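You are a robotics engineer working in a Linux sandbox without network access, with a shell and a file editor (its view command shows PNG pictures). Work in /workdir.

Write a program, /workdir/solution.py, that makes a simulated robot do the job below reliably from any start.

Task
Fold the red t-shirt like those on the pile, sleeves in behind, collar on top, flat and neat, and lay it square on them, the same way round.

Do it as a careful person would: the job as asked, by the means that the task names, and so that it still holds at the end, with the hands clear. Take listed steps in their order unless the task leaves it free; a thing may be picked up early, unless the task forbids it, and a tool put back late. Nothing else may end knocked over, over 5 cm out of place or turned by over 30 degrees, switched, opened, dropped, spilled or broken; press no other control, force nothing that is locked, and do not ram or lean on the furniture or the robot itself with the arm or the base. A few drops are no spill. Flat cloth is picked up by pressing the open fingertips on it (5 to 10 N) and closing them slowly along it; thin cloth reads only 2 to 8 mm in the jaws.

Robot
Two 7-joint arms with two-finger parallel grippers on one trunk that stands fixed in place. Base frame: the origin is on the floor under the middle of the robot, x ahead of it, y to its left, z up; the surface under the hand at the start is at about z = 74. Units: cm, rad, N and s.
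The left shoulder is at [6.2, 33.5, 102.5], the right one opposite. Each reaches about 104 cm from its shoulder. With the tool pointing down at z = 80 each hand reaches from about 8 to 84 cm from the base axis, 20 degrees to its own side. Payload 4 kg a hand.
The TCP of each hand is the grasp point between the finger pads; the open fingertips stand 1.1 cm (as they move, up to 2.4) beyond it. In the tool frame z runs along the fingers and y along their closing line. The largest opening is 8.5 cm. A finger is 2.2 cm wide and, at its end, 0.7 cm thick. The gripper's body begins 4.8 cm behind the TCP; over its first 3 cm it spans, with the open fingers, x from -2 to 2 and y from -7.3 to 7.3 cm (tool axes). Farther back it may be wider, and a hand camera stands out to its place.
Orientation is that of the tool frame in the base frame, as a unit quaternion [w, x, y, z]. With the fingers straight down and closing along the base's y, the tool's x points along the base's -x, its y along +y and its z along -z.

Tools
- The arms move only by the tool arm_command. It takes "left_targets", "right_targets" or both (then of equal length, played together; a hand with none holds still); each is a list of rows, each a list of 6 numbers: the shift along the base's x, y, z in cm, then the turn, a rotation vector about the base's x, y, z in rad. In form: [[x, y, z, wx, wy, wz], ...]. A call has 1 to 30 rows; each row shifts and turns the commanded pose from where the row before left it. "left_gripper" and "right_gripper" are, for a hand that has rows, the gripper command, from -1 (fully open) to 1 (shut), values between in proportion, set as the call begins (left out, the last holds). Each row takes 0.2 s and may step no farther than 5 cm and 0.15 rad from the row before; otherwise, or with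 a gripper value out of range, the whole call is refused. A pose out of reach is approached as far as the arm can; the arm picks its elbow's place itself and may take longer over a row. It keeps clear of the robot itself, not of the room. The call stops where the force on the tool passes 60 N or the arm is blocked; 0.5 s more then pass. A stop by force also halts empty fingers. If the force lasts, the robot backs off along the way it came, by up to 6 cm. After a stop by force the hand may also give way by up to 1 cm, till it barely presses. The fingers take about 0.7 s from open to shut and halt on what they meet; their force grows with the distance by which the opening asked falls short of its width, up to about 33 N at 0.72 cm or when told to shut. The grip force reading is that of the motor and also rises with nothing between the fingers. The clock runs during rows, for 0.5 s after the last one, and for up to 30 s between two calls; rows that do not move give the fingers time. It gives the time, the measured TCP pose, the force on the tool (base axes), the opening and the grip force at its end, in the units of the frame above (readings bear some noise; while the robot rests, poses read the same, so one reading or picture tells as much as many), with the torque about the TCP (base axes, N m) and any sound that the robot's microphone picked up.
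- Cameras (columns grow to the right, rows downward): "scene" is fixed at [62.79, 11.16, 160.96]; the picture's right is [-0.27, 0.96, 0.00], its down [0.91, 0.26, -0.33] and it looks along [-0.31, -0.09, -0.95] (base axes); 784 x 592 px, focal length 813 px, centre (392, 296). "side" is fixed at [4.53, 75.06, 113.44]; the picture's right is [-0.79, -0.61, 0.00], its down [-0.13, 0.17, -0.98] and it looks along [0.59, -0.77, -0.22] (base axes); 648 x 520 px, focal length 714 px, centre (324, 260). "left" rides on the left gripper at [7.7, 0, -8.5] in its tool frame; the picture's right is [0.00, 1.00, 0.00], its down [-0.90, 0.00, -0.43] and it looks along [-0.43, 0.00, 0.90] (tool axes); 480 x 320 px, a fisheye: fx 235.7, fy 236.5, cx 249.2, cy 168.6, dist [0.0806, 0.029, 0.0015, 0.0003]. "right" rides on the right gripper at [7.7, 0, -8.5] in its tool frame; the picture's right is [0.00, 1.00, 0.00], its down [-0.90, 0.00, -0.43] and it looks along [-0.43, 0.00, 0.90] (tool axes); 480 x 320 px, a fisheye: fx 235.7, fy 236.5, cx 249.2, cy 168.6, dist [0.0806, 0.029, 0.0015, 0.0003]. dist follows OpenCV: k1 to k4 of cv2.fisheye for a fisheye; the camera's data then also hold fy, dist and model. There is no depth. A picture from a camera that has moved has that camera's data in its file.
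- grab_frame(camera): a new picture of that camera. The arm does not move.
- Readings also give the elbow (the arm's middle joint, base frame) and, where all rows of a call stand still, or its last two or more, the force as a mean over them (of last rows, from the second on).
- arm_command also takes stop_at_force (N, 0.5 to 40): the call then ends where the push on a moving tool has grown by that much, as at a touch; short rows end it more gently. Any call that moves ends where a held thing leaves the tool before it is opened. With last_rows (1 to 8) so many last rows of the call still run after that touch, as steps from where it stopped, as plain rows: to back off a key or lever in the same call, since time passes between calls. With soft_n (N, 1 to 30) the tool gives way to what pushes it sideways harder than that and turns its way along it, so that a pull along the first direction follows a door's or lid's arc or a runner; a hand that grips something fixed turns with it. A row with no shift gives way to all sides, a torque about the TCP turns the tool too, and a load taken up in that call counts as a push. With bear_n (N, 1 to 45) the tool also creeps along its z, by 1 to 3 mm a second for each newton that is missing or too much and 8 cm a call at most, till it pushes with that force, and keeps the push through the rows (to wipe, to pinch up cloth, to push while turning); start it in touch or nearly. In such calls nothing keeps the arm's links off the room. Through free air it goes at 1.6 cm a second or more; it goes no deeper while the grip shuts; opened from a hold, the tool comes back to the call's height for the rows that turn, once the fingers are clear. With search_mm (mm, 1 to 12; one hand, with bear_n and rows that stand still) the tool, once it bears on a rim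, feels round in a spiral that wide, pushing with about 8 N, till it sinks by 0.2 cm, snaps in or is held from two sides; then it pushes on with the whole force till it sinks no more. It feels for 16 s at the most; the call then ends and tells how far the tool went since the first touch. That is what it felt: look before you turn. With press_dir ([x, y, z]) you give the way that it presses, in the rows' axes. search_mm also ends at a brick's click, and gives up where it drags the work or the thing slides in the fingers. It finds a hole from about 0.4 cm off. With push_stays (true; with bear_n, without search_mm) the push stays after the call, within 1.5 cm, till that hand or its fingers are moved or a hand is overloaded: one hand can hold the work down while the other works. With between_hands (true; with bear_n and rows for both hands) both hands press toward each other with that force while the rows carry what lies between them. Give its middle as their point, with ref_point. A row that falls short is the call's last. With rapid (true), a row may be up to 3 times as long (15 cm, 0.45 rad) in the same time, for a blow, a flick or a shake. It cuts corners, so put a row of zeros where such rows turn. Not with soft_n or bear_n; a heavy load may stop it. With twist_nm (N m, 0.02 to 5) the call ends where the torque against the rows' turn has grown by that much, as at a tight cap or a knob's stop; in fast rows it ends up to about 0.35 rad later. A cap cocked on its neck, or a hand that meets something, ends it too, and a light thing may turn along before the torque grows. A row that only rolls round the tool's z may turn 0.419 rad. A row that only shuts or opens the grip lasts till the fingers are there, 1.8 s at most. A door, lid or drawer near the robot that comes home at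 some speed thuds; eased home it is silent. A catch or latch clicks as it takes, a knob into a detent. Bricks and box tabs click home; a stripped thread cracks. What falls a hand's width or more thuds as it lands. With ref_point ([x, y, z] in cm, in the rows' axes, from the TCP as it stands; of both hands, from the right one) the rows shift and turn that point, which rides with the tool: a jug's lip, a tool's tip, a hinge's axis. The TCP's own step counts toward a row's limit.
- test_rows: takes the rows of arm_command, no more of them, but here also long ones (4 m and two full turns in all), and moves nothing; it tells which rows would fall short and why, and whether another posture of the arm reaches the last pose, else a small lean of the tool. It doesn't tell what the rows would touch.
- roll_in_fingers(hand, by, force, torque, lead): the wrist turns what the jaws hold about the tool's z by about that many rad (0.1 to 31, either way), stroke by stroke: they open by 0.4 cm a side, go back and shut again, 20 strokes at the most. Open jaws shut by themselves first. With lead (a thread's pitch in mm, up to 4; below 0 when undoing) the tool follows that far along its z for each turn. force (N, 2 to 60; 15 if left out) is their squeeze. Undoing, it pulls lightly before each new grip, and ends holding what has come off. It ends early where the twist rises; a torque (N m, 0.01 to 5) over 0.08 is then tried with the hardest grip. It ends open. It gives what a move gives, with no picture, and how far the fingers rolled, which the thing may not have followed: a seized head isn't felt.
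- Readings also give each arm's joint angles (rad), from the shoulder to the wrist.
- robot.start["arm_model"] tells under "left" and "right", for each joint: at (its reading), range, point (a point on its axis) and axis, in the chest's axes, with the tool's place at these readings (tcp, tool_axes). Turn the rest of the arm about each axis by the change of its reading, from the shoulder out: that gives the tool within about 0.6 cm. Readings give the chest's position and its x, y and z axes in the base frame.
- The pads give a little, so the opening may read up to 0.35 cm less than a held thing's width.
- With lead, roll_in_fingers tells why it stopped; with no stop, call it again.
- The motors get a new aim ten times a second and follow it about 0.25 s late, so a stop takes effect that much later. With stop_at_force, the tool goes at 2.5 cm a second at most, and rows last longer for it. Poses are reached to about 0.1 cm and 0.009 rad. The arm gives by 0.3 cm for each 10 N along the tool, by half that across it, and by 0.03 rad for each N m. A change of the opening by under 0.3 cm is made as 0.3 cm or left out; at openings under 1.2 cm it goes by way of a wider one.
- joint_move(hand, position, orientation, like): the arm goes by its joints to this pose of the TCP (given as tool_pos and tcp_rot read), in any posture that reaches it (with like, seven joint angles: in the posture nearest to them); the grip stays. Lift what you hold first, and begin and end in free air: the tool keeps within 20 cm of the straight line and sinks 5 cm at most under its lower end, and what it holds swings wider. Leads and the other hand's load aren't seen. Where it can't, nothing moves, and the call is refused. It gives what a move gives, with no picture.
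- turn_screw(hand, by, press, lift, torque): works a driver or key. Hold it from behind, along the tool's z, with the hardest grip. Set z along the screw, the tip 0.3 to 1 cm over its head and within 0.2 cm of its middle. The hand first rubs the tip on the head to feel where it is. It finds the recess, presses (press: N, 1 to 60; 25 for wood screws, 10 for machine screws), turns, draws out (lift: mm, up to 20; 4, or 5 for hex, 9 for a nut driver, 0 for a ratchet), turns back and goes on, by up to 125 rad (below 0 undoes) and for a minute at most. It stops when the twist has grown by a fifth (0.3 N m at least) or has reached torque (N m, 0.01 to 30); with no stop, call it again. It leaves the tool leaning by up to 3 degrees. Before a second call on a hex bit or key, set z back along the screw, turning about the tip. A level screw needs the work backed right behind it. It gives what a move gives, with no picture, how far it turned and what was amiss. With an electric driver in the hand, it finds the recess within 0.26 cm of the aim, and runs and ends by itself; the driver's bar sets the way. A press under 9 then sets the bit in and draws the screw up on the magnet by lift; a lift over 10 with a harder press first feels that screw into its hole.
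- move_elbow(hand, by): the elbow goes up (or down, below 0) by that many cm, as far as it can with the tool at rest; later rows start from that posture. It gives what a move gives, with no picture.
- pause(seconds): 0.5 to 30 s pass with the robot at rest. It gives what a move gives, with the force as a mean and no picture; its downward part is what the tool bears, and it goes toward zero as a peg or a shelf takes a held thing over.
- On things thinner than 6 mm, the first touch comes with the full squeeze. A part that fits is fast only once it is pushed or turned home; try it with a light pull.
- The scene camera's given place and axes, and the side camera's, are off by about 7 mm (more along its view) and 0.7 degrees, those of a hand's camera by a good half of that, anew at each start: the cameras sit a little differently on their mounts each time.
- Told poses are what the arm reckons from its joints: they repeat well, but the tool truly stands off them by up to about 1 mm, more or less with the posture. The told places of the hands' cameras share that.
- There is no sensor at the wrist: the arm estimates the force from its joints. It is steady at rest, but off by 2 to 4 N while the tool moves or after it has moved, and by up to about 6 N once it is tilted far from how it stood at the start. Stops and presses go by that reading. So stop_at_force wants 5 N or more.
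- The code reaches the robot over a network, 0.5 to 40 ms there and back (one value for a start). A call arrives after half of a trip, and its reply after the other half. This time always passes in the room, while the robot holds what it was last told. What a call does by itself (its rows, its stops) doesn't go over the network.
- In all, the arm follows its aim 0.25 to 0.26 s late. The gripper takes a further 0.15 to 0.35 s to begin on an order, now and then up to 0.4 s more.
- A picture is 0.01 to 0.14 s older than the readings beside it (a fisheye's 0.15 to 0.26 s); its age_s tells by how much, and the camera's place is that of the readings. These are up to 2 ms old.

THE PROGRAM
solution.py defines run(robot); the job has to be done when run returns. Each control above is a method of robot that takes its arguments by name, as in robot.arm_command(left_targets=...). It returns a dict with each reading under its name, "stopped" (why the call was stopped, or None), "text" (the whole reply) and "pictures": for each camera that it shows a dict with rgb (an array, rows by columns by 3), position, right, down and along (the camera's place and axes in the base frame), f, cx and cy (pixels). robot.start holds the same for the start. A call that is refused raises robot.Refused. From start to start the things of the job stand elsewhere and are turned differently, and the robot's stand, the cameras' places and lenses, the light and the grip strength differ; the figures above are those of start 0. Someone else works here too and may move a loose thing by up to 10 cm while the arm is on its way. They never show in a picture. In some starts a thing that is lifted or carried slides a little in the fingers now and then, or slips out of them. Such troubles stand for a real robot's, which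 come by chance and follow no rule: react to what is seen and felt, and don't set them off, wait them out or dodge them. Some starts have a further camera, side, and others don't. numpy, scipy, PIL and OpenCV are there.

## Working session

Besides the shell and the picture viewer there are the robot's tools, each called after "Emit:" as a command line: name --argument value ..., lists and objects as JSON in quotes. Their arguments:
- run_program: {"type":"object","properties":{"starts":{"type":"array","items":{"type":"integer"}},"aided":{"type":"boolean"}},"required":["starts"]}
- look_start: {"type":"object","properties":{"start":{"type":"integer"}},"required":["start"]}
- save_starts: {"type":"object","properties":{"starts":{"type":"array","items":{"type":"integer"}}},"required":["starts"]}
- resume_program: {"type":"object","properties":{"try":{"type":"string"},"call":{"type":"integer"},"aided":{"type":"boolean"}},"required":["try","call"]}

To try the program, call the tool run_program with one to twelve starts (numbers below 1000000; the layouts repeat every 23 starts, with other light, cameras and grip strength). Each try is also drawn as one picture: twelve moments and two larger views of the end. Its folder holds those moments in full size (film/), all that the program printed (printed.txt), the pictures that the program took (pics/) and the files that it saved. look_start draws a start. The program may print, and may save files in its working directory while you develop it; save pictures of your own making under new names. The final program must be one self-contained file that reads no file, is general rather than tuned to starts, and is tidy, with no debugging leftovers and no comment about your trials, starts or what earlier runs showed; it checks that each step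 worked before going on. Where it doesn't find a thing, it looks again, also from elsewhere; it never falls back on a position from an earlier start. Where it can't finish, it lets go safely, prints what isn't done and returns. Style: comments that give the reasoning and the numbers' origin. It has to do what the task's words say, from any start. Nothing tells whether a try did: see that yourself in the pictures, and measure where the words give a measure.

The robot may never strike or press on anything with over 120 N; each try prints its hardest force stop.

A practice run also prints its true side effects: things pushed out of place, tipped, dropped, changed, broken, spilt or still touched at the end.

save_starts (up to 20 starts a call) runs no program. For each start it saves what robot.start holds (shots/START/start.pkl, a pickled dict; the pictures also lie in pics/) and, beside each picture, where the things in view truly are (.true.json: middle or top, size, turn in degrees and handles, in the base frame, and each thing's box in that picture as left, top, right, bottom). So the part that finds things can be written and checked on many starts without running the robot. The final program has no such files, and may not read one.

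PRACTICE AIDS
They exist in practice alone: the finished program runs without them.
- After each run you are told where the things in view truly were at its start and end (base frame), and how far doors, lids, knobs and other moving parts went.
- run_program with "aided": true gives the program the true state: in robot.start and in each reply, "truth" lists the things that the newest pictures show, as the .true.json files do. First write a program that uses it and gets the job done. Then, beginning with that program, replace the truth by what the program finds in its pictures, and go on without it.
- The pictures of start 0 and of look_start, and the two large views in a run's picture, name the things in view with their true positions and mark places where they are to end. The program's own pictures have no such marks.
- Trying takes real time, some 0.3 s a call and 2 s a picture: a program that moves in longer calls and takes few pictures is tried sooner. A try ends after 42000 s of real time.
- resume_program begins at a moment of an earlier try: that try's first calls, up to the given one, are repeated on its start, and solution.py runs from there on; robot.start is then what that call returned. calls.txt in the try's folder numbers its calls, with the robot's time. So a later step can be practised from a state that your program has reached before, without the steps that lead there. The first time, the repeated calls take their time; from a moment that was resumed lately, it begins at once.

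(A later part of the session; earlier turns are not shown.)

Emit:
run_program --starts '[0,1,2,3,4,5,11,12,13,14,19,22]' --aided true

```text
start 0: the program ran to its end; ended at 78 s after 53 calls; force stops 0; side effects: none; picture: runs/015_start0/film.png
truly, at the start (base frame, cm): red t-shirt middle [53.6, 7.7, 76.6], its own corners (two of the hem, then the upper outer ends) [[55.2, 6.7, 74.1], [53.0, 13.0, 74.1], [51.5, 17.0, 74.5], [58.7, -0.7, 74.1]], the middle of its top edge [55.7, 19.0, 74.1], 24% lying open; folded teal t-shirt middle [58.7, -20.1, 77.1], turned -97.0 degrees; folded grey t-shirt middle [59.6, -20.5, 75.0], turned -100.0 degrees
truly, at the end (base frame, cm): red t-shirt middle [48.5, 23.3, 75.4], its own corners (two of the hem, then the upper outer ends) [[56.3, 17.6, 74.2], [42.5, 0.0, 74.6], [43.5, 8.8, 74.5], [54.7, 39.1, 74.1]], the middle of its top edge [58.1, 28.8, 74.8], 38% lying open; folded teal t-shirt middle [58.7, -20.1, 77.1], turned -97.0 degrees; folded grey t-shirt middle [59.6, -20.5, 75.0], turned -100.0 degrees
mishap out of reach

start 1: the program ran to its end; ended at 137 s after 79 calls; force stops 0; side effects: none; picture: runs/015_start1/film.png
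truly, at the start (base frame, cm): red t-shirt middle [65.7, 30.4, 76.6], its own corners (two of the hem, then the upper outer ends) [[67.6, 30.2, 74.1], [62.9, 34.9, 74.1], [59.8, 37.9, 74.5], [74.0, 25.0, 74.1]], the middle of its top edge [62.8, 41.5, 74.1], 24% lying open; folded teal t-shirt middle [66.9, -8.0, 77.1], turned -75.0 degrees; folded grey t-shirt middle [67.9, -6.8, 75.0], turned -77.0 degrees
truly, at the end (base frame, cm): red t-shirt middle [54.5, 24.6, 75.1], its own corners (two of the hem, then the upper outer ends) [[65.7, 20.0, 76.7], [43.9, 3.6, 74.5], [72.7, 13.5, 74.5], [43.5, 48.3, 75.1]], the middle of its top edge [58.9, 33.3, 74.8], 49% lying open; folded teal t-shirt middle [66.9, -8.0, 77.1], turned -75.0 degrees; folded grey t-shirt middle [67.9, -6.8, 75.0], turned -77.0 degrees
mishap out of reach
 main
    LOG('MISHAP',m); print('mishap',m); job.let_go()
                                        ~~~~~~~~~~^^
  File "solution.py", line 873, in let_go
    self.arms.move(paths, opening=None if wipes else PINCH_OPENING + 0.5)
    ~~~~~~~~~~~~~~^^^^^^^^^^^^^^^^^^^^^^^^^^^^^^^^^^^^^^^^^^^^^^^^^^^^^^^
  File "solution.py", line 206, in move
    raise Mishap(trouble)
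<run_path>.Mishap: out of reach

start 2: the program ran to its end; ended at 264 s after 190 calls; force stops 0; side effects: none; picture: runs/015_start2/film.png
truly, at the start (base frame, cm): red t-shirt middle [62.7, -6.1, 76.6], its own corners (two of the hem, then the upper outer ends) [[64.2, -7.4, 74.1], [62.9, -0.8, 74.1], [62.1, 3.3, 74.5], [66.5, -15.3, 74.1]], the middle of its top edge [66.6, 4.7, 74.1], 24% lying open; folded teal t-shirt middle [67.1, -50.0, 77.1], turned -123.0 degrees; folded grey t-shirt middle [68.0, -49.8, 75.0], turned -125.0 degrees
truly, at the end (base frame, cm): red t-shirt middle [71.5, 4.8, 75.5], its own corners (two of the hem, then the upper outer ends) [[79.8, 5.3, 75.1], [76.3, -3.2, 74.8], [71.8, 6.2, 75.0], [72.8, 8.3, 74.5]], the middle of its top edge [76.7, 1.7, 76.7], 27% lying open
mishap stopped in row 5 (right hand): the held thing left the tool; the commanded pose is now the measured one

start 3: the program ran to its end; ended at 283 s after 210 calls; force stops 0; side effects: none; picture: runs/015_start3/film.png
truly, at the start (base frame, cm): red t-shirt middle [51.0, -0.8, 76.6], its own corners (two of the hem, then the upper outer ends) [[52.8, -1.4, 74.1], [49.3, 4.3, 74.1], [47.1, 7.8, 74.5], [57.8, -8.0, 74.1]], the middle of its top edge [50.8, 10.7, 74.1], 24% lying open; folded teal t-shirt middle [47.5, -30.7, 77.1], turned -92.0 degrees; folded grey t-shirt middle [48.5, -30.6, 75.0], turned -95.0 degrees
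truly, at the end (base frame, cm): red t-shirt middle [44.2, -29.0, 80.4], its own corners (two of the hem, then the upper outer ends) [[49.3, -29.3, 78.3], [47.9, -32.5, 78.8], [45.2, -30.6, 81.0], [44.1, -29.0, 81.4]], the middle of its top edge [56.2, -31.5, 78.3], 25% lying open; folded teal t-shirt middle [47.5, -30.7, 77.1], turned -92.0 degrees; folded grey t-shirt middle [48.5, -30.6, 75.0], turned -95.0 degrees

start 4: the program ran to its end; ended at 285 s after 209 calls; force stops 0; side effects: none; picture: runs/015_start4/film.png
truly, at the start (base frame, cm): red t-shirt middle [65.4, 2.2, 76.6], its own corners (two of the hem, then the upper outer ends) [[67.0, 1.2, 74.1], [64.8, 7.5, 74.1], [63.3, 11.5, 74.5], [70.5, -6.3, 74.1]], the middle of its top edge [67.5, 13.5, 74.1], 24% lying open; folded teal t-shirt middle [57.3, -22.4, 77.1], turned -76.0 degrees; folded grey t-shirt middle [58.3, -21.2, 75.0], turned -78.0 degrees
truly, at the end (base frame, cm): red t-shirt middle [55.4, -21.7, 79.7], its own corners (two of the hem, then the upper outer ends) [[60.3, -14.2, 79.1], [63.8, -23.4, 79.2], [52.1, -21.4, 79.6], [54.0, -19.6, 79.0]], the middle of its top edge [64.3, -22.2, 78.3], 27% lying open; folded teal t-shirt middle [57.3, -22.4, 77.1], turned -76.0 degrees; folded grey t-shirt middle [58.3, -21.2, 75.0], turned -78.0 degrees

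start 5: the program ran to its end; ended at 302 s after 225 calls; force stops 0; side effects: none; picture: runs/015_start5/film.png
truly, at the start (base frame, cm): red t-shirt middle [59.5, 2.8, 76.6], its own corners (two of the hem, then the upper outer ends) [[61.2, 2.0, 74.1], [58.3, 8.0, 74.1], [56.5, 11.8, 74.5], [65.4, -5.1, 74.1]], the middle of its top edge [60.5, 14.3, 74.1], 24% lying open; folded teal t-shirt middle [51.6, -26.6, 77.1], turned -116.0 degrees; folded grey t-shirt middle [52.5, -26.2, 75.0], turned -119.0 degrees
truly, at the end (base frame, cm): red t-shirt middle [50.8, -25.8, 79.3], its own corners (two of the hem, then the upper outer ends) [[59.1, -24.6, 79.1], [49.4, -40.2, 74.2], [52.8, -29.1, 78.7], [52.1, -24.2, 79.8]], the middle of its top edge [61.9, -30.8, 78.3], 34% lying open; folded teal t-shirt middle [51.6, -26.6, 77.1], turned -116.0 degrees; folded grey t-shirt middle [52.5, -26.2, 75.0], turned -119.0 degrees

start 11: the program ran to its end; ended at 133 s after 90 calls; force stops 0; side effects: none; picture: runs/015_start11/film.png
truly, at the start (base frame, cm): red t-shirt middle [56.4, 1.3, 76.6], its own corners (two of the hem, then the upper outer ends) [[58.3, 1.5, 74.1], [52.9, 5.3, 74.1], [49.4, 7.7, 74.5], [65.5, -2.7, 74.1]], the middle of its top edge [51.7, 11.8, 74.1], 24% lying open; folded teal t-shirt middle [60.3, -34.7, 77.1], turned -122.0 degrees; folded grey t-shirt middle [61.2, -34.5, 75.0], turned -125.0 degrees
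truly, at the end (base frame, cm): red t-shirt middle [48.6, 6.7, 75.0], its own corners (two of the hem, then the upper outer ends) [[60.4, 4.2, 74.9], [41.0, -18.2, 74.4], [68.5, -2.3, 74.1], [38.1, 24.0, 74.5]], the middle of its top edge [55.7, 20.6, 74.2], 57% lying open
mishap the hem did not come free

start 12: the program ran to its end; ended at 296 s after 223 calls; force stops 0; side effects: none; picture: runs/015_start12/film.png
truly, at the start (base frame, cm): red t-shirt middle [52.0, -15.5, 76.6], its own corners (two of the hem, then the upper outer ends) [[53.9, -15.5, 74.1], [48.6, -11.4, 74.1], [45.2, -8.8, 74.5], [60.8, -19.9, 74.1]], the middle of its top edge [47.7, -4.8, 74.1], 24% lying open; folded teal t-shirt middle [56.6, -53.2, 77.1], turned -112.0 degrees; folded grey t-shirt middle [57.5, -52.8, 75.0], turned -115.0 degrees
truly, at the end (base frame, cm): red t-shirt middle [52.2, -54.2, 80.5], its own corners (two of the hem, then the upper outer ends) [[57.7, -52.2, 78.5], [56.6, -54.4, 79.1], [48.1, -55.3, 79.7], [50.0, -51.4, 80.0]], the middle of its top edge [61.1, -58.2, 78.3], 22% lying open; folded teal t-shirt middle [56.6, -53.2, 77.1], turned -112.0 degrees; folded grey t-shirt middle [57.5, -52.8, 75.0], turned -115.0 degrees

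start 13: the program ran to its end; ended at 253 s after 192 calls; force stops 0; side effects: none; picture: runs/015_start13/film.png
truly, at the start (base frame, cm): red t-shirt middle [67.9, -39.7, 76.6], its own corners (two of the hem, then the upper outer ends) [[68.9, -41.3, 74.1], [69.9, -34.7, 74.1], [70.4, -30.5, 74.5], [68.4, -49.5, 74.1]], the middle of its top edge [75.1, -30.7, 74.1], 24% lying open; folded teal t-shirt middle [48.9, -61.2, 77.1], turned -134.0 degrees; folded grey t-shirt middle [49.9, -61.6, 75.0], turned -136.0 degrees
truly, at the end (base frame, cm): red t-shirt middle [75.1, -22.5, 75.4], its own corners (two of the hem, then the upper outer ends) [[77.4, -15.9, 74.9], [88.2, -29.5, 74.8], [75.5, -21.9, 74.5], [71.3, -21.2, 76.2]], the middle of its top edge [84.3, -13.0, 74.2], 32% lying open; folded teal t-shirt middle [48.7, -61.6, 77.1], turned -133.0 degrees; folded grey t-shirt middle [49.7, -62.0, 75.0], turned -135.0 degrees
1305, in arm_command
    t=time.time(); r=s.r.arm_command(**a); hs=[h for h in HANDS if h+'_targets' in a]
                     ~~~~~~~~~~~~~~~^^^^^
           ~~~~~~~~~~~~^^
Refused: -1.3111384560167711 is not a number from -1 to 1

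start 14: the program ran to its end; ended at 284 s after 207 calls; force stops 0; side effects: none; picture: runs/015_start14/film.png
truly, at the start (base frame, cm): red t-shirt middle [57.7, 12.2, 76.6], its own corners (two of the hem, then the upper outer ends) [[59.4, 11.3, 74.1], [56.8, 17.5, 74.1], [55.1, 21.3, 74.5], [63.3, 4.1, 74.1]], the middle of its top edge [59.2, 23.6, 74.1], 24% lying open; folded teal t-shirt middle [65.1, -16.2, 77.1], turned -122.0 degrees; folded grey t-shirt middle [65.9, -16.0, 75.0], turned -125.0 degrees
truly, at the end (base frame, cm): red t-shirt middle [65.2, -15.2, 79.9], its own corners (two of the hem, then the upper outer ends) [[74.3, -18.2, 80.3], [71.0, -24.7, 78.8], [63.1, -13.8, 78.8], [64.1, -13.1, 81.2]], the middle of its top edge [73.6, -19.7, 80.3], 24% lying open; folded teal t-shirt middle [65.1, -16.2, 77.1], turned -122.0 degrees; folded grey t-shirt middle [65.9, -16.0, 75.0], turned -125.0 degrees

start 19: the program ran to its end; ended at 318 s after 223 calls; force stops 0; side effects: none; picture: runs/015_start19/film.png
truly, at the start (base frame, cm): red t-shirt middle [63.6, 45.0, 76.6], its own corners (two of the hem, then the upper outer ends) [[65.1, 43.8, 74.1], [63.5, 50.3, 74.1], [62.4, 54.4, 74.5], [67.9, 36.1, 74.1]], the middle of its top edge [66.8, 56.0, 74.1], 24% lying open; folded teal t-shirt middle [68.7, -0.6, 77.1], turned -58.0 degrees
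truly, at the end (base frame, cm): red t-shirt middle [67.4, -3.2, 80.3], its own corners (two of the hem, then the upper outer ends) [[66.7, 4.9, 79.3], [66.9, -2.0, 78.3], [68.5, -5.0, 79.7], [66.4, -3.2, 79.8]], the middle of its top edge [74.3, 3.1, 78.3], 22% lying open; folded teal t-shirt middle [68.7, -0.6, 77.1], turned -58.0 degrees; folded grey t-shirt middle [69.3, -0.1, 75.0], turned -61.0 degrees

start 22: the program ran to its end; ended at 249 s after 188 calls; force stops 0; side effects: none; picture: runs/015_start22/film.png
truly, at the start (base frame, cm): red t-shirt middle [68.4, -6.9, 76.6], its own corners (two of the hem, then the upper outer ends) [[70.0, -7.9, 74.1], [67.9, -1.6, 74.1], [66.5, 2.4, 74.5], [73.3, -15.5, 74.1]], the middle of its top edge [70.7, 4.3, 74.1], 24% lying open
truly, at the end (base frame, cm): red t-shirt middle [81.3, 4.5, 75.4], its own corners (two of the hem, then the upper outer ends) [[90.5, 3.8, 74.9], [83.8, -3.3, 75.3], [77.1, 3.2, 75.1], [83.6, 4.5, 75.6]], the middle of its top edge [88.9, -4.2, 74.4], 30% lying open; folded teal t-shirt middle [76.6, -31.4, 77.1], turned -88.0 degrees; folded grey t-shirt middle [77.6, -31.0, 75.0], turned -91.0 degrees
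1305, in arm_command
    t=time.time(); r=s.r.arm_command(**a); hs=[h for h in HANDS if h+'_targets' in a]
                     ~~~~~~~~~~~~~~~^^^^^
           ~~~~~~~~~~~~^^
Refused: -1.0778863520407636 is not a number from -1 to 1
```

```bash
cd /workdir/runs; for k in 0 1 11; do echo "=== $k"; grep -v 'unmoved' 015_start$k/log.txt | tail -n 16 | cut -c1-420; done
```

```text
=== 0
## draw_out t 57.1 real 226
  t=59.7 dt=2.6 rows=6 real=10  R [36.02,-33.52,108.43] F[-0.3,0.5,1.4] w=3.2 g=0.0 J[1.9,0.1,2.1,1.8,-0.1,1.4,0.2]
pinch left [59.8, -1.41] 3.73 TRUTH c[[55.2, 6.7, 74.1], [53.0, 13.0, 74.1], [51.5, 17.0, 74.5], [58.7, -0.7, 74.1]] n[55.7, 19.0, 74.1] open 0.24 top 81.3
  t=62.0 dt=2.3 rows=8 real=8  L [59.84,-1.47,87.11] F[0.1,-1.6,1.3] w=3.2 g=0.0 J[0.5,0.9,-0.1,0.9,0.1,1.3,0.4]
  t=63.3 dt=1.3 rows=4 real=62  L [59.97,-1.51,76.75] F[-2.5,0.4,9.0] w=3.25 g=0.6 J[0.5,1.1,-0.1,1.0,0.1,1.1,0.4]
  t=66.2 dt=2.9 rows=1 real=256  L [59.96,-1.68,76.87] F[-3.6,-1.9,9.8] w=0.44 g=33.0 J[0.5,1.1,-0.1,1.0,0.1,1.1,0.4]
   got (0.44, 33.0)
  t=71.2 dt=5.0 rows=22 real=306  L [53.58,32.51,86.38] F[-1.3,-1.6,0.8] w=0.39 g=32.8 J[0.1,0.6,0.1,1.7,-0.1,0.9,0.2]
  t=74.2 dt=3.0 rows=8 real=144  L [54.19,39.5,86.39] F[-1.7,-3.3,0.8] w=0.39 g=33.0 J[-0.1,0.6,0.1,1.6,-0.1,0.9,0.3] R [42.59,-2.95,100.33] F[1.7,-0.5,1.8] w=3.2 g=0.0 J[3.0,-0.6,1.9,1.6,0.6,1.2,-0.5]
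pinch right [43.45, 1.88] 2.69 TRUTH c[[56.3, 17.6, 74.2], [42.5, 0.0, 74.7], [43.5, 8.8, 74.6], [53.2, 40.8, 82.4]] n[58.2, 28.8, 74.8] open 0.34 top 85.6
  t=76.3 dt=2.1 rows=4 real=89  R [42.91,-1.26,94.4] F[0.6,-0.7,0.8] w=3.2 g=0.0 J[3.1,-0.9,1.6,1.7,1.0,1.4,-0.7]
      ! right hand out of reach, approached as far as the arm can: row 2 (row 2: joint 1 at its end (1 is at the shoulder); short by 2.1 cm and 0.052 rad)
      !! time: 76.3 | left_tool_pos: [54.19, 39.5, 86.39] | left_tcp_rot: [0.002, 0.999, -0.051, 0.0] | left_force: [-1.9, -3.0, 0.9] | left_moment: [0.39, -0.34, 0.02] | left_gripper_width: 0.39 | left_gripper_force: 32.7 | left_joint angles: [-0.063, 0.609, 0.119, 1.639, -0.091, 0.901, 0.319] | left_elbow: [30.09, 35.09, 136.92] | right_tool_pos: [42.91, -1.26, 94.4] | right_tcp_rot: [-0.016, 0.909, 0.413, 0.043] |
MISHAP out of reach
  t=78.5 dt=2.2 rows=4 real=61  L [54.23,39.45,98.38] F[-1.2,-0.5,1.0] w=3.72 g=0.1 J[-0.1,0.5,0.1,1.4,-0.1,1.2,0.3] R [42.86,-1.43,106.34] F[0.0,1.4,0.1] w=3.69 g=0.0 J[3.1,-0.8,1.6,1.4,0.8,1.6,-0.5]
END real 1164
=== 1

Traceback (most recent call last):
  File "solution.py", line 1315, in run
    spy=_Spy(robot); main(spy)
                     ~~~~^^^^^
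  File "solution.py", line 1334, in main
    LOG('MISHAP',m); print('mishap',m); job.let_go()
                                        ~~~~~~~~~~^^
  File "solution.py", line 873, in let_go
    self.arms.move(paths, opening=None if wipes else PINCH_OPENING + 0.5)
    ~~~~~~~~~~~~~~^^^^^^^^^^^^^^^^^^^^^^^^^^^^^^^^^^^^^^^^^^^^^^^^^^^^^^^
  File "solution.py", line 206, in move
    raise Mishap(trouble)
<run_path>.Mishap: out of reach

END real 2487
=== 11
place [56.0, 4.0, 0.0] cost 0.0
pinch left [38.63, 24.5] 0.21 right [69.83, -4.78] 4.06 TRUTH c[[64.2, 23.0, 74.2], [71.1, -6.5, 75.1], [39.6, -17.6, 74.1], [37.7, 23.1, 74.1]] n[44.2, 4.0, 74.1] open 0.68 top 78.6
  t=115.0 dt=3.4 rows=8 real=11  L [38.7,24.49,84.24] F[-0.6,-0.4,0.9] w=3.18 g=0.1 J[0.2,0.4,-0.1,2.2,0.1,0.6,1.0] R [69.74,-4.77,84.0] F[-0.2,-1.3,-0.8] w=3.26 g=0.0 J[0.4,1.1,0.1,0.7,-0.1,1.3,-1.0]
  t=116.4 dt=1.4 rows=4 real=27  L [38.74,24.49,76.34] F[-1.6,1.6,6.8] w=3.18 g=0.5 J[0.2,0.6,-0.1,2.2,0.1,0.3,1.0] R [70.06,-4.63,76.62] F[-0.9,-2.5,7.3] w=3.29 g=0.6 J[0.4,1.2,0.1,0.6,-0.1,1.3,-1.0]
  t=118.3 dt=1.9 rows=1 real=69  L [38.87,24.46,76.43] F[-0.4,1.0,5.9] w=0.44 g=35.8 J[0.2,0.6,-0.1,2.2,0.1,0.3,1.0] R [70.06,-4.61,76.69] F[-0.6,-2.0,8.6] w=0.18 g=36.0 J[0.4,1.2,0.1,0.6,-0.1,1.3,-1.0]
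   got (0.44, 35.8) (0.18, 36.0)
## lay_by_corners t 118.3 real 2106
  t=124.2 dt=5.9 rows=26 real=237  L [40.05,24.52,77.9] F[-1.8,-0.1,0.9] w=0.44 g=35.8 J[0.1,0.6,-0.2,2.2,0.3,0.4,1.6] R [40.03,-16.35,77.72] F[0.2,-1.3,-0.7] w=0.18 g=35.0 J[0.6,0.6,0.2,2.1,-0.2,0.5,-1.7]
  t=126.8 dt=2.6 rows=4 real=42  L [40.14,24.49,89.81] F[-1.5,-0.5,0.5] w=3.77 g=0.1 J[-0.0,0.3,-0.3,2.0,0.1,0.8,1.8] R [40.09,-16.4,89.63] F[-1.2,-0.6,-0.1] w=3.74 g=0.0 J[0.7,0.4,0.3,2.0,-0.1,0.8,-1.8]
  t=130.3 dt=3.5 rows=15 real=10  L [46.62,17.96,114.01] F[-1.5,-0.1,-0.6] w=3.77 g=0.1 J[-0.0,-0.0,-0.2,1.7,-0.3,1.0,0.2] R [47.25,-10.74,113.78] F[-1.0,-2.4,-1.0] w=3.74 g=0.0 J[0.4,0.0,0.0,1.7,-0.3,1.0,0.1]
  t=131.7 dt=1.4 rows=4 real=4  L [47.59,17.7,114.31] F[-2.0,-0.3,0.4] w=3.77 g=0.0 J[0.0,0.3,-0.2,1.2,-0.2,1.6,0.0] R [48.23,-10.49,113.97] F[-1.3,-2.0,-0.6] w=3.74 g=0.0 J[0.2,0.4,-0.1,1.2,-0.2,1.6,-0.0]
shirt area 836.2 TRUTH c[[60.4, 4.2, 74.9], [41.0, -18.2, 74.4], [68.5, -2.3, 74.1], [38.1, 24.0, 74.5]] n[55.7, 20.6, 74.2] open 0.57 top 78.4
hem None doubt 1.7
MISHAP the hem did not come free
  t=133.0 dt=1.3 rows=3 real=4  L [47.52,17.71,117.29] F[-0.8,-0.3,0.7] w=3.77 g=0.1 J[0.0,0.3,-0.2,1.1,-0.2,1.7,0.0] R [48.17,-10.49,117.0] F[-0.7,-1.0,-0.3] w=3.74 g=0.1 J[0.2,0.4,-0.1,1.0,-0.2,1.7,-0.1]
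END real 2408
```

```bash
cd /workdir/runs; for k in 2 3 4 5 12 13 14 19 22; do echo $k; ls 015_start$k | grep '^d' | tr '\n' ' ' | sed 's/\.png//g; s/\.jpg//g' | cut -d' ' -f10-; done
```

```text
2
d10_shirt d11_neck d12_pinch d13_lifted_scene d14_lifted_side d15_shirt d16_place_scene d17_place_side d18_pinch d19_shirt d20_half_side_scene d21_half_side_side d22_pinch d23_shirt d24_place_scene d25_place_side d26_pinch d27_shirt d28_place_scene d29_place_side d30_pinch d31_shirt d32_place_scene d33_place_side d34_pile d35_pinch 
3
d10_shirt d11_neck d12_pinch d13_lifted_scene d14_lifted_side d15_shirt d16_place_scene d17_place_side d18_pinch d19_shirt d20_half_side_scene d21_half_side_side d22_pinch d23_shirt d24_place_scene d25_place_side d26_pinch d27_shirt d28_place_scene d29_place_side d30_pinch d31_shirt d32_place_scene d33_place_side d34_pile d35_pinch d36_hanging_scene d37_hanging_side d38_down_scene d39_down_side d40_lo_scene d41_lo_side d42_result 
4
d10_shirt d11_neck d12_pinch d13_lifted_scene d14_lifted_side d15_shirt d16_place_scene d17_place_side d18_pinch d19_shirt d20_half_side_scene d21_half_side_side d22_pinch d23_shirt d24_place_scene d25_place_side d26_pinch d27_shirt d28_place_scene d29_place_side d30_pinch d31_shirt d32_place_scene d33_place_side d34_pile d35_pinch d36_hanging_scene d37_hanging_side d38_down_scene d39_down_side d40_lo_scene d41_lo_side d42_result 
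5
d10_shirt d11_neck d12_pinch d13_lifted_scene d14_lifted_side d15_shirt d16_place_scene d17_place_side d18_pinch d19_shirt d20_half_side_scene d21_half_side_side d22_pinch d23_shirt d24_place_scene d25_place_side d26_pinch d27_shirt d28_half_side_scene d29_half_side_side d30_pinch d31_shirt d32_place_scene d33_place_side d34_pinch d35_shirt d36_place_scene d37_place_side d38_pile d39_pinch d40_hanging_scene d41_hanging_side d42_down_scene d43_down_side d44_lo_scene d45_lo_side d46_result 
12
d10_shirt d11_neck d12_pinch d13_lifted_scene d14_lifted_side d15_shirt d16_place_scene d17_place_side d18_pinch d19_shirt d20_half_side_scene d21_half_side_side d22_pinch d23_shirt d24_place_scene d25_place_side d26_pinch d27_shirt d28_half_side_scene d29_half_side_side d30_pinch d31_shirt d32_place_scene d33_place_side d34_pinch d35_shirt d36_place_scene d37_place_side d38_pile d39_pinch d40_hanging_scene d41_hanging_side d42_down_scene d43_down_side d44_lo_scene d45_lo_side d46_result 
13
d10_pinch d11_shirt d12_neck d13_pinch d14_lifted_scene d15_lifted_side d16_shirt d17_place_scene d18_place_side d19_pinch d20_shirt d21_place_scene d22_place_side d23_pinch d24_shirt d25_half_side_scene d26_half_side_side d27_pinch d28_shirt d29_place_scene d30_place_side d31_pinch d32_shirt d33_place_scene d34_place_side d35_pile d36_pinch 
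14
d10_shirt d11_neck d12_pinch d13_lifted_scene d14_lifted_side d15_shirt d16_place_scene d17_place_side d18_pinch d19_shirt d20_half_side_scene d21_half_side_side d22_pinch d23_shirt d24_place_scene d25_place_side d26_pinch d27_shirt d28_place_scene d29_place_side d30_pinch d31_shirt d32_place_scene d33_place_side d34_pile d35_pinch d36_hanging_scene d37_hanging_side d38_down_scene d39_down_side d40_lo_scene d41_lo_side d42_result 
19
d10_shirt d11_neck d12_pinch d13_lifted_scene d14_lifted_side d15_shirt d16_place_scene d17_place_side d18_pinch d19_shirt d20_half_side_scene d21_half_side_side d22_pinch d23_shirt d24_place_scene d25_place_side d26_pinch d27_shirt d28_half_side_scene d29_half_side_side d30_pinch d31_shirt d32_place_scene d33_place_side d34_pinch d35_shirt d36_place_scene d37_place_side d38_pile d39_pinch d40_hanging_scene d41_hanging_side d42_down_scene d43_down_side d44_lo_scene d45_lo_side d46_result 
22
d10_shirt d11_neck d12_pinch d13_lifted_scene d14_lifted_side d15_shirt d16_place_scene d17_place_side d18_pinch d19_shirt d20_half_side_scene d21_half_side_side d22_pinch d23_shirt d24_place_scene d25_place_side d26_pinch d27_shirt d28_place_scene d29_place_side d30_pinch d31_shirt d32_place_scene d33_place_side d34_pile d35_pinch 
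```

```bash
cd /workdir; ls; ls w; wc -l w/a_motion.py w/b_vision.py w/c_job.py w/x_log.py; ls runs/015_start3 runs/015_start3/* | head -120
```

```text
pics
runs
shots
solution.py
start0
w
a_motion.py
b_vision.py
build.sh
c_job.py
cam.py
e2.py
e3.py
lib0.py
m_scene0.png
m_scene1.png
mock.py
mock2.py
mock3.py
mont.py
o1.png
o1.py
old2_a_motion.py
old2_c_job.py
old_c_job.py
ps.log
red.py
s.png
s2.png
scenes
sheet.py
t1.py
t2.py
t3.py
t4.py
t5.py
t6.py
t7.py
t8.py
t9.py
v6.py
v6b.py
x_b4.py
x_b5.py
x_b6.py
x_cal.py
x_e1.py
x_e2.py
x_log.py
x_p1.py
x_res.py
x_survey.py
x_under.py
x_var.py
z1.png
z1.py
  217 w/a_motion.py
  288 w/b_vision.py
  732 w/c_job.py
   82 w/x_log.py
 1319 total
runs/015_start3/calls.txt
runs/015_start3/d01_survey.png
runs/015_start3/d02_pile.png
runs/015_start3/d03_shirt.png
runs/015_start3/d04_pinch.png
runs/015_start3/d05_pinch.png
runs/015_start3/d06_shirt.png
runs/015_start3/d07_pinch.png
runs/015_start3/d08_shirt.png
runs/015_start3/d09_pinch.png
runs/015_start3/d10_shirt.png
runs/015_start3/d11_neck.png
runs/015_start3/d12_pinch.png
runs/015_start3/d13_lifted_scene.jpg
runs/015_start3/d14_lifted_side.jpg
runs/015_start3/d15_shirt.png
runs/015_start3/d16_place_scene.jpg
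runs/015_start3/d17_place_side.jpg
runs/015_start3/d18_pinch.png
runs/015_start3/d19_shirt.png
runs/015_start3/d20_half_side_scene.jpg
runs/015_start3/d21_half_side_side.jpg
runs/015_start3/d22_pinch.png
runs/015_start3/d23_shirt.png
runs/015_start3/d24_place_scene.jpg
runs/015_start3/d25_place_side.jpg
runs/015_start3/d26_pinch.png
runs/015_start3/d27_shirt.png
runs/015_start3/d28_place_scene.jpg
runs/015_start3/d29_place_side.jpg
runs/015_start3/d30_pinch.png
runs/015_start3/d31_shirt.png
runs/015_start3/d32_place_scene.jpg
runs/015_start3/d33_place_side.jpg
runs/015_start3/d34_pile.png
runs/015_start3/d35_pinch.png
runs/015_start3/d36_hanging_scene.jpg
runs/015_start3/d37_hanging_side.jpg
runs/015_start3/d38_down_scene.jpg
runs/015_start3/d39_down_side.jpg
runs/015_start3/d40_lo_scene.jpg
runs/015_start3/d41_lo_side.jpg
runs/015_start3/d42_result.png
runs/015_start3/film.png
runs/015_start3/log.txt
runs/015_start3/printed.txt
runs/015_start3/solution.py

runs/015_start3:
calls.txt
d01_survey.png
d02_pile.png
d03_shirt.png
d04_pinch.png
d05_pinch.png
d06_shirt.png
d07_pinch.png
d08_shirt.png
d09_pinch.png
d10_shirt.png
d11_neck.png
d12_pinch.png
d13_lifted_scene.jpg
d14_lifted_side.jpg
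d15_shirt.png
d16_place_scene.jpg
d17_place_side.jpg
d18_pinch.png
d19_shirt.png
d20_half_side_scene.jpg
d21_half_side_side.jpg
d22_pinch.png
d23_shirt.png
d24_place_scene.jpg
d25_place_side.jpg
d26_pinch.png
d27_shirt.png
d28_place_scene.jpg
d29_place_side.jpg
d30_pinch.png
d31_shirt.png
d32_place_scene.jpg
d33_place_side.jpg
d34_pile.png
d35_pinch.png
d36_hanging_scene.jpg
d37_hanging_side.jpg
d38_down_scene.jpg
d39_down_side.jpg
d40_lo_scene.jpg
d41_lo_side.jpg
d42_result.png
film
film.png
log.txt
pics
printed.txt
solution.py

runs/015_start3/film:
00_0s.png
01_19s.png
02_50s.png
03_67s.png
04_93s.png
05_116s.png
06_150s.png
07_173s.png
08_201s.png
09_226s.png
10_264s.png
11_283s.png

runs/015_start3/pics:
000_left.json
000_left.png
000_right.json
000_right.png
000_scene.json
000_scene.png
```

```bash
cd /workdir; cat w/a_motion.py
```

```text
import cv2
import numpy as np
from scipy.spatial.transform import Rotation

LEFT, RIGHT = "left", "right"
HANDS = (LEFT, RIGHT)
SIDE = {LEFT: 1, RIGHT: -1}
OTHER = {LEFT: RIGHT, RIGHT: LEFT}
UP = np.array([0.0, 0.0, 1.0])


class Mishap(Exception):
    """A step did not work as planned; the job goes on from a fresh look."""


# ---------------------------------------------------------------- plane geometry

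def unit(a):
    return np.stack([np.cos(a), np.sin(a)], -1)


def angle(v):
    v = np.asarray(v)
    return np.arctan2(v[..., 1], v[..., 0])


def wrap(a):
    return (a + np.pi) % (2 * np.pi) - np.pi


def length(v):
    return np.linalg.norm(v, axis=-1)


def placed(place, points):
    """Points (u ahead, v to the left) of the frame place = (x, y, turn), in the base frame."""
    place, points = np.asarray(place, float), np.asarray(points, float)
    ahead, left = unit(place[..., 2]), unit(place[..., 2] + np.pi / 2)
    return place[..., :2] + points[..., :1] * ahead + points[..., 1:] * left


def seen_from(place, points):
    """The inverse of placed."""
    d = np.asarray(points, float) - place[:2]
    return np.stack([d @ unit(place[2]), d @ unit(place[2] + np.pi / 2)], -1)


def lattice(us, vs):
    return np.stack(np.meshgrid(us, vs, indexing="ij"), -1)


def along_line(points, step):
    """Evenly spaced points along a polyline."""
    points = np.asarray(points, float)
    run = np.r_[0, np.cumsum(length(np.diff(points, axis=0)))]
    at = np.arange(0, run[-1], step)
    return np.stack([np.interp(at, run, column) for column in points.T], -1)


# ---------------------------------------------------------------- the arms
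# A pose is (x, y, z, heading, lean x, lean y): the place of the shut fingertips, the compass
# direction of the camera's side of the hand, and how far the fingers point away from straight down.

SHOULDER = {hand: np.array([6.2, 33.4 * SIDE[hand], 102.5]) for hand in HANDS}
UPPER_ARM, FOREARM, HAND_LENGTH = 42.1, 31.45, 33.35    # from the joints of the arm model
TIP = 2.4                                               # shut fingertips beyond the TCP
CAMERA = np.array([7.7, 0.0, -8.5 - TIP])               # from the fingertips, in tool axes
WIDE_OPEN = 8.5


def tool_axes(pose):
    c, s = unit(pose[3])
    straight_down = np.array([[c, s, 0], [s, -c, 0], [0, 0, -1.0]])
    return Rotation.from_rotvec([pose[5], -pose[4], 0]).as_matrix() @ straight_down


def bearing(hand, point):
    return angle(np.asarray(point)[..., :2] - SHOULDER[hand][:2])


def raised(pose, by):
    return pose + np.array([0, 0, by, 0, 0, 0])


def stretch(hand, point, lean):
    """Distance from shoulder to wrist (73.5 with a straight elbow) for each lean vector."""
    tilt = length(lean)[..., None]
    fingers = np.concatenate([lean * np.sinc(tilt / np.pi), -np.cos(tilt)], -1)
    return length(point - HAND_LENGTH * fingers - SHOULDER[hand])


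def in_air(hand, xy, z, heading, lean=(0.0, 0.0)):
    """The pose at a point with the given lean, changed along the arm as little as reach allows."""
    point, extra = np.r_[xy, z], np.arange(-0.9, 1.8, 0.01)
    leans = lean + extra[:, None] * unit(bearing(hand, xy))
    need = stretch(hand, point, leans)
    beyond = np.maximum(need - max(69.0, need.min() + 0.6), 0) + np.maximum(33 - need, 0)
    return np.r_[point, heading, leans[np.argmin(beyond + np.abs(extra))]]


def facing_out(hand, xy, heading, later=0.0):
    """Of the two headings along a line, the one that points away from the shoulder halfway
    through a later turn of the wrist."""
    out = bearing(hand, xy) - later / 2
    return out + (heading - out + np.pi / 2) % np.pi - np.pi / 2


def on_cloth(hand, xy, z, heading, opening, lean=np.zeros(2)):
    """The pose that sets the open fingers down at height z, or None if out of reach.

    To reach farther the hand adds to the given lean only square to its closing line, which keeps
    both tips at their heights; where that is not enough, its heading gives way toward the arm's.
    """
    pitch, roll = lean @ unit(heading), lean @ unit(heading + np.pi / 2)
    short = np.interp(opening, [0, 2, 4, 6, 8.5], [0, 0.05, 0.23, 0.55, 1.3])    # open fingers are shorter
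    z += (opening / 2 + 0.35) * abs(np.sin(roll)) - short
    off = heading - bearing(hand, xy)
    way = 1 if abs(off) < np.pi / 2 else -1
    for share, most in ((0, 0.6), (0.25, 0.6), (0.5, 0.6), (0.75, 0.7), (1, 1.1)):
        turned = heading - share * ((off + np.pi / 2) % np.pi - np.pi / 2)
        # Leaning back by over 0.6 rad would bring the camera down on the table.
        for tilt in way * np.arange(way * pitch, most if way > 0 else 0.6, 0.02):
            # A leaning finger, 2.2 cm wide, stands on one corner.
            point = np.r_[xy + 0.5 * np.clip(4 * tilt, -1, 1) * unit(turned), z + 1.1 * abs(np.sin(tilt))]
            lean = tilt * unit(turned) + roll * unit(turned + np.pi / 2)
            if max(stretch(hand, point + dz * UP, lean) for dz in (0, 3)) < 71:
                return np.r_[point, turned, lean]
    return None


class Arms:
    """Moves the hands through poses and keeps track of where they were sent."""

    def __init__(self, robot):
        self.robot, self.reading = robot, robot.start
        self.aim = {hand: self.unwound(hand) for hand in HANDS}
        self.mount = {hand: np.zeros(6) for hand in HANDS}

    def unwound(self, hand):
        """The measured pose; the last joint tells which way round its heading is wound."""
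        wound = -SIDE[hand] * self.reading[hand + "_joint angles"][6]
        return self.measured(hand, bearing(hand, self.reading[hand + "_tool_pos"]) + wound)

    def untangle(self):
        """An arm whose shoulder is turned round backward soon meets its limits: turn it forward."""
        for hand in HANDS:
            if abs(self.reading[hand + "_joint angles"][0]) > 1.5:
                pose = np.r_[SHOULDER[hand] + (40, 0, 4), 0, 0, 0]
                turn = np.roll(Rotation.from_matrix(tool_axes(pose)).as_quat(), 1)
                self.reading = self.robot.joint_move(hand=hand, position=(pose[:3] + TIP * UP).tolist(),
                                                     orientation=turn.tolist(), like=[0, 0.35, 0, 1.45, 0, 1.4, 0])
                self.aim[hand] = self.unwound(hand)

    def measured(self, hand, heading):
        axes = Rotation.from_quat(np.roll(self.reading[hand + "_tcp_rot"], -1)).as_matrix()
        fingers = axes[:, 2]
        lean = unit(angle(fingers)) * np.arccos(np.clip(-fingers[2], -1, 1))
        upright = Rotation.from_rotvec([-lean[1], lean[0], 0]).apply(axes[:, 0])
        tip = self.reading[hand + "_tool_pos"] + TIP * fingers
        return np.r_[tip, heading + wrap(angle(upright) - heading), lean]

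    def opening(self, hand):
        return self.reading[hand + "_gripper_width"]

    @staticmethod
    def rows(start, end, count):
        poses = np.linspace(start, end, count + 1)
        axes = np.array([tool_axes(pose) for pose in poses])
        shifts = np.diff(poses[:, :3] - TIP * axes[:, :, 2], axis=0)
        turns = Rotation.from_matrix(axes[1:] @ axes[:-1].transpose(0, 2, 1)).as_rotvec()
        return np.hstack([shifts, turns])

    def move(self, paths, opening=None, **options):
        """Takes each hand through its list of poses, all in step; opening is set at the start."""
        rows, sent = {hand: [] for hand in paths}, {hand: [self.aim[hand]] for hand in paths}
        for poses in zip(*paths.values()):
            count = 1
            while True:
                leg = {h: self.rows(sent[h][-1], pose, count) for h, pose in zip(paths, poses)}
                every = np.vstack(list(leg.values()))
                excess = max(length(every[:, :3]).max() / 4.95, length(every[:, 3:]).max() / 0.148)
                if excess <= 1:
                    break
                count = max(count + 1, int(count * excess))
            for hand, pose in zip(paths, poses):
                rows[hand] += leg[hand].tolist()
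                sent[hand] += list(np.linspace(sent[hand][-1], pose, count + 1)[1:])
        total = len(sent[hand]) - 1
        if opening is not None:
            options.update({hand + "_gripper": 1 - 2 * opening / WIDE_OPEN for hand in paths})
        for first in range(0, total, 30):
            last = min(first + 30, total)
            targets = {hand + "_targets": rows[hand][first:last] for hand in paths}
            self.reading = self.robot.arm_command(**targets, **options)
            trouble = self.reading["stopped"] or ("out of reach" in self.reading["text"] and "out of reach")
            for hand in paths:
                goal = sent[hand][last]
                reached = self.measured(hand, (sent[hand][first][3] + goal[3]) / 2)
                if length(reached[:3] - goal[:3]) > 2:
                    trouble = trouble or "the %s hand fell short" % hand
            for hand in paths:
                passed = np.array(sent[hand][first:last + 1])
                nearest = passed[np.argmin(length(passed[:, :3] - self.reading[hand + "_tool_pos"]))]
                self.aim[hand] = self.measured(hand, nearest[3]) if trouble else passed[-1]
            if trouble:
                raise Mishap(trouble)

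    def picture(self, hand):
        """A picture by this hand's camera, with balls that cover the other arm."""
        shot = dict(self.robot.grab_frame(camera=hand)["pictures"][hand], hand=hand)
        pose = self.aim[OTHER[hand]]
        axes = tool_axes(pose)
        limb = [pose[:3] - 4 * axes[:, 2], pose[:3] - HAND_LENGTH * axes[:, 2],
                self.reading[OTHER[hand] + "_elbow"], SHOULDER[OTHER[hand]]]
        shot["balls"] = [(point, 7.5) for point in along_line(limb, 7)] + [(pose[:3] + axes @ CAMERA, 5)]
        return remounted(shot, self.mount[hand])
```

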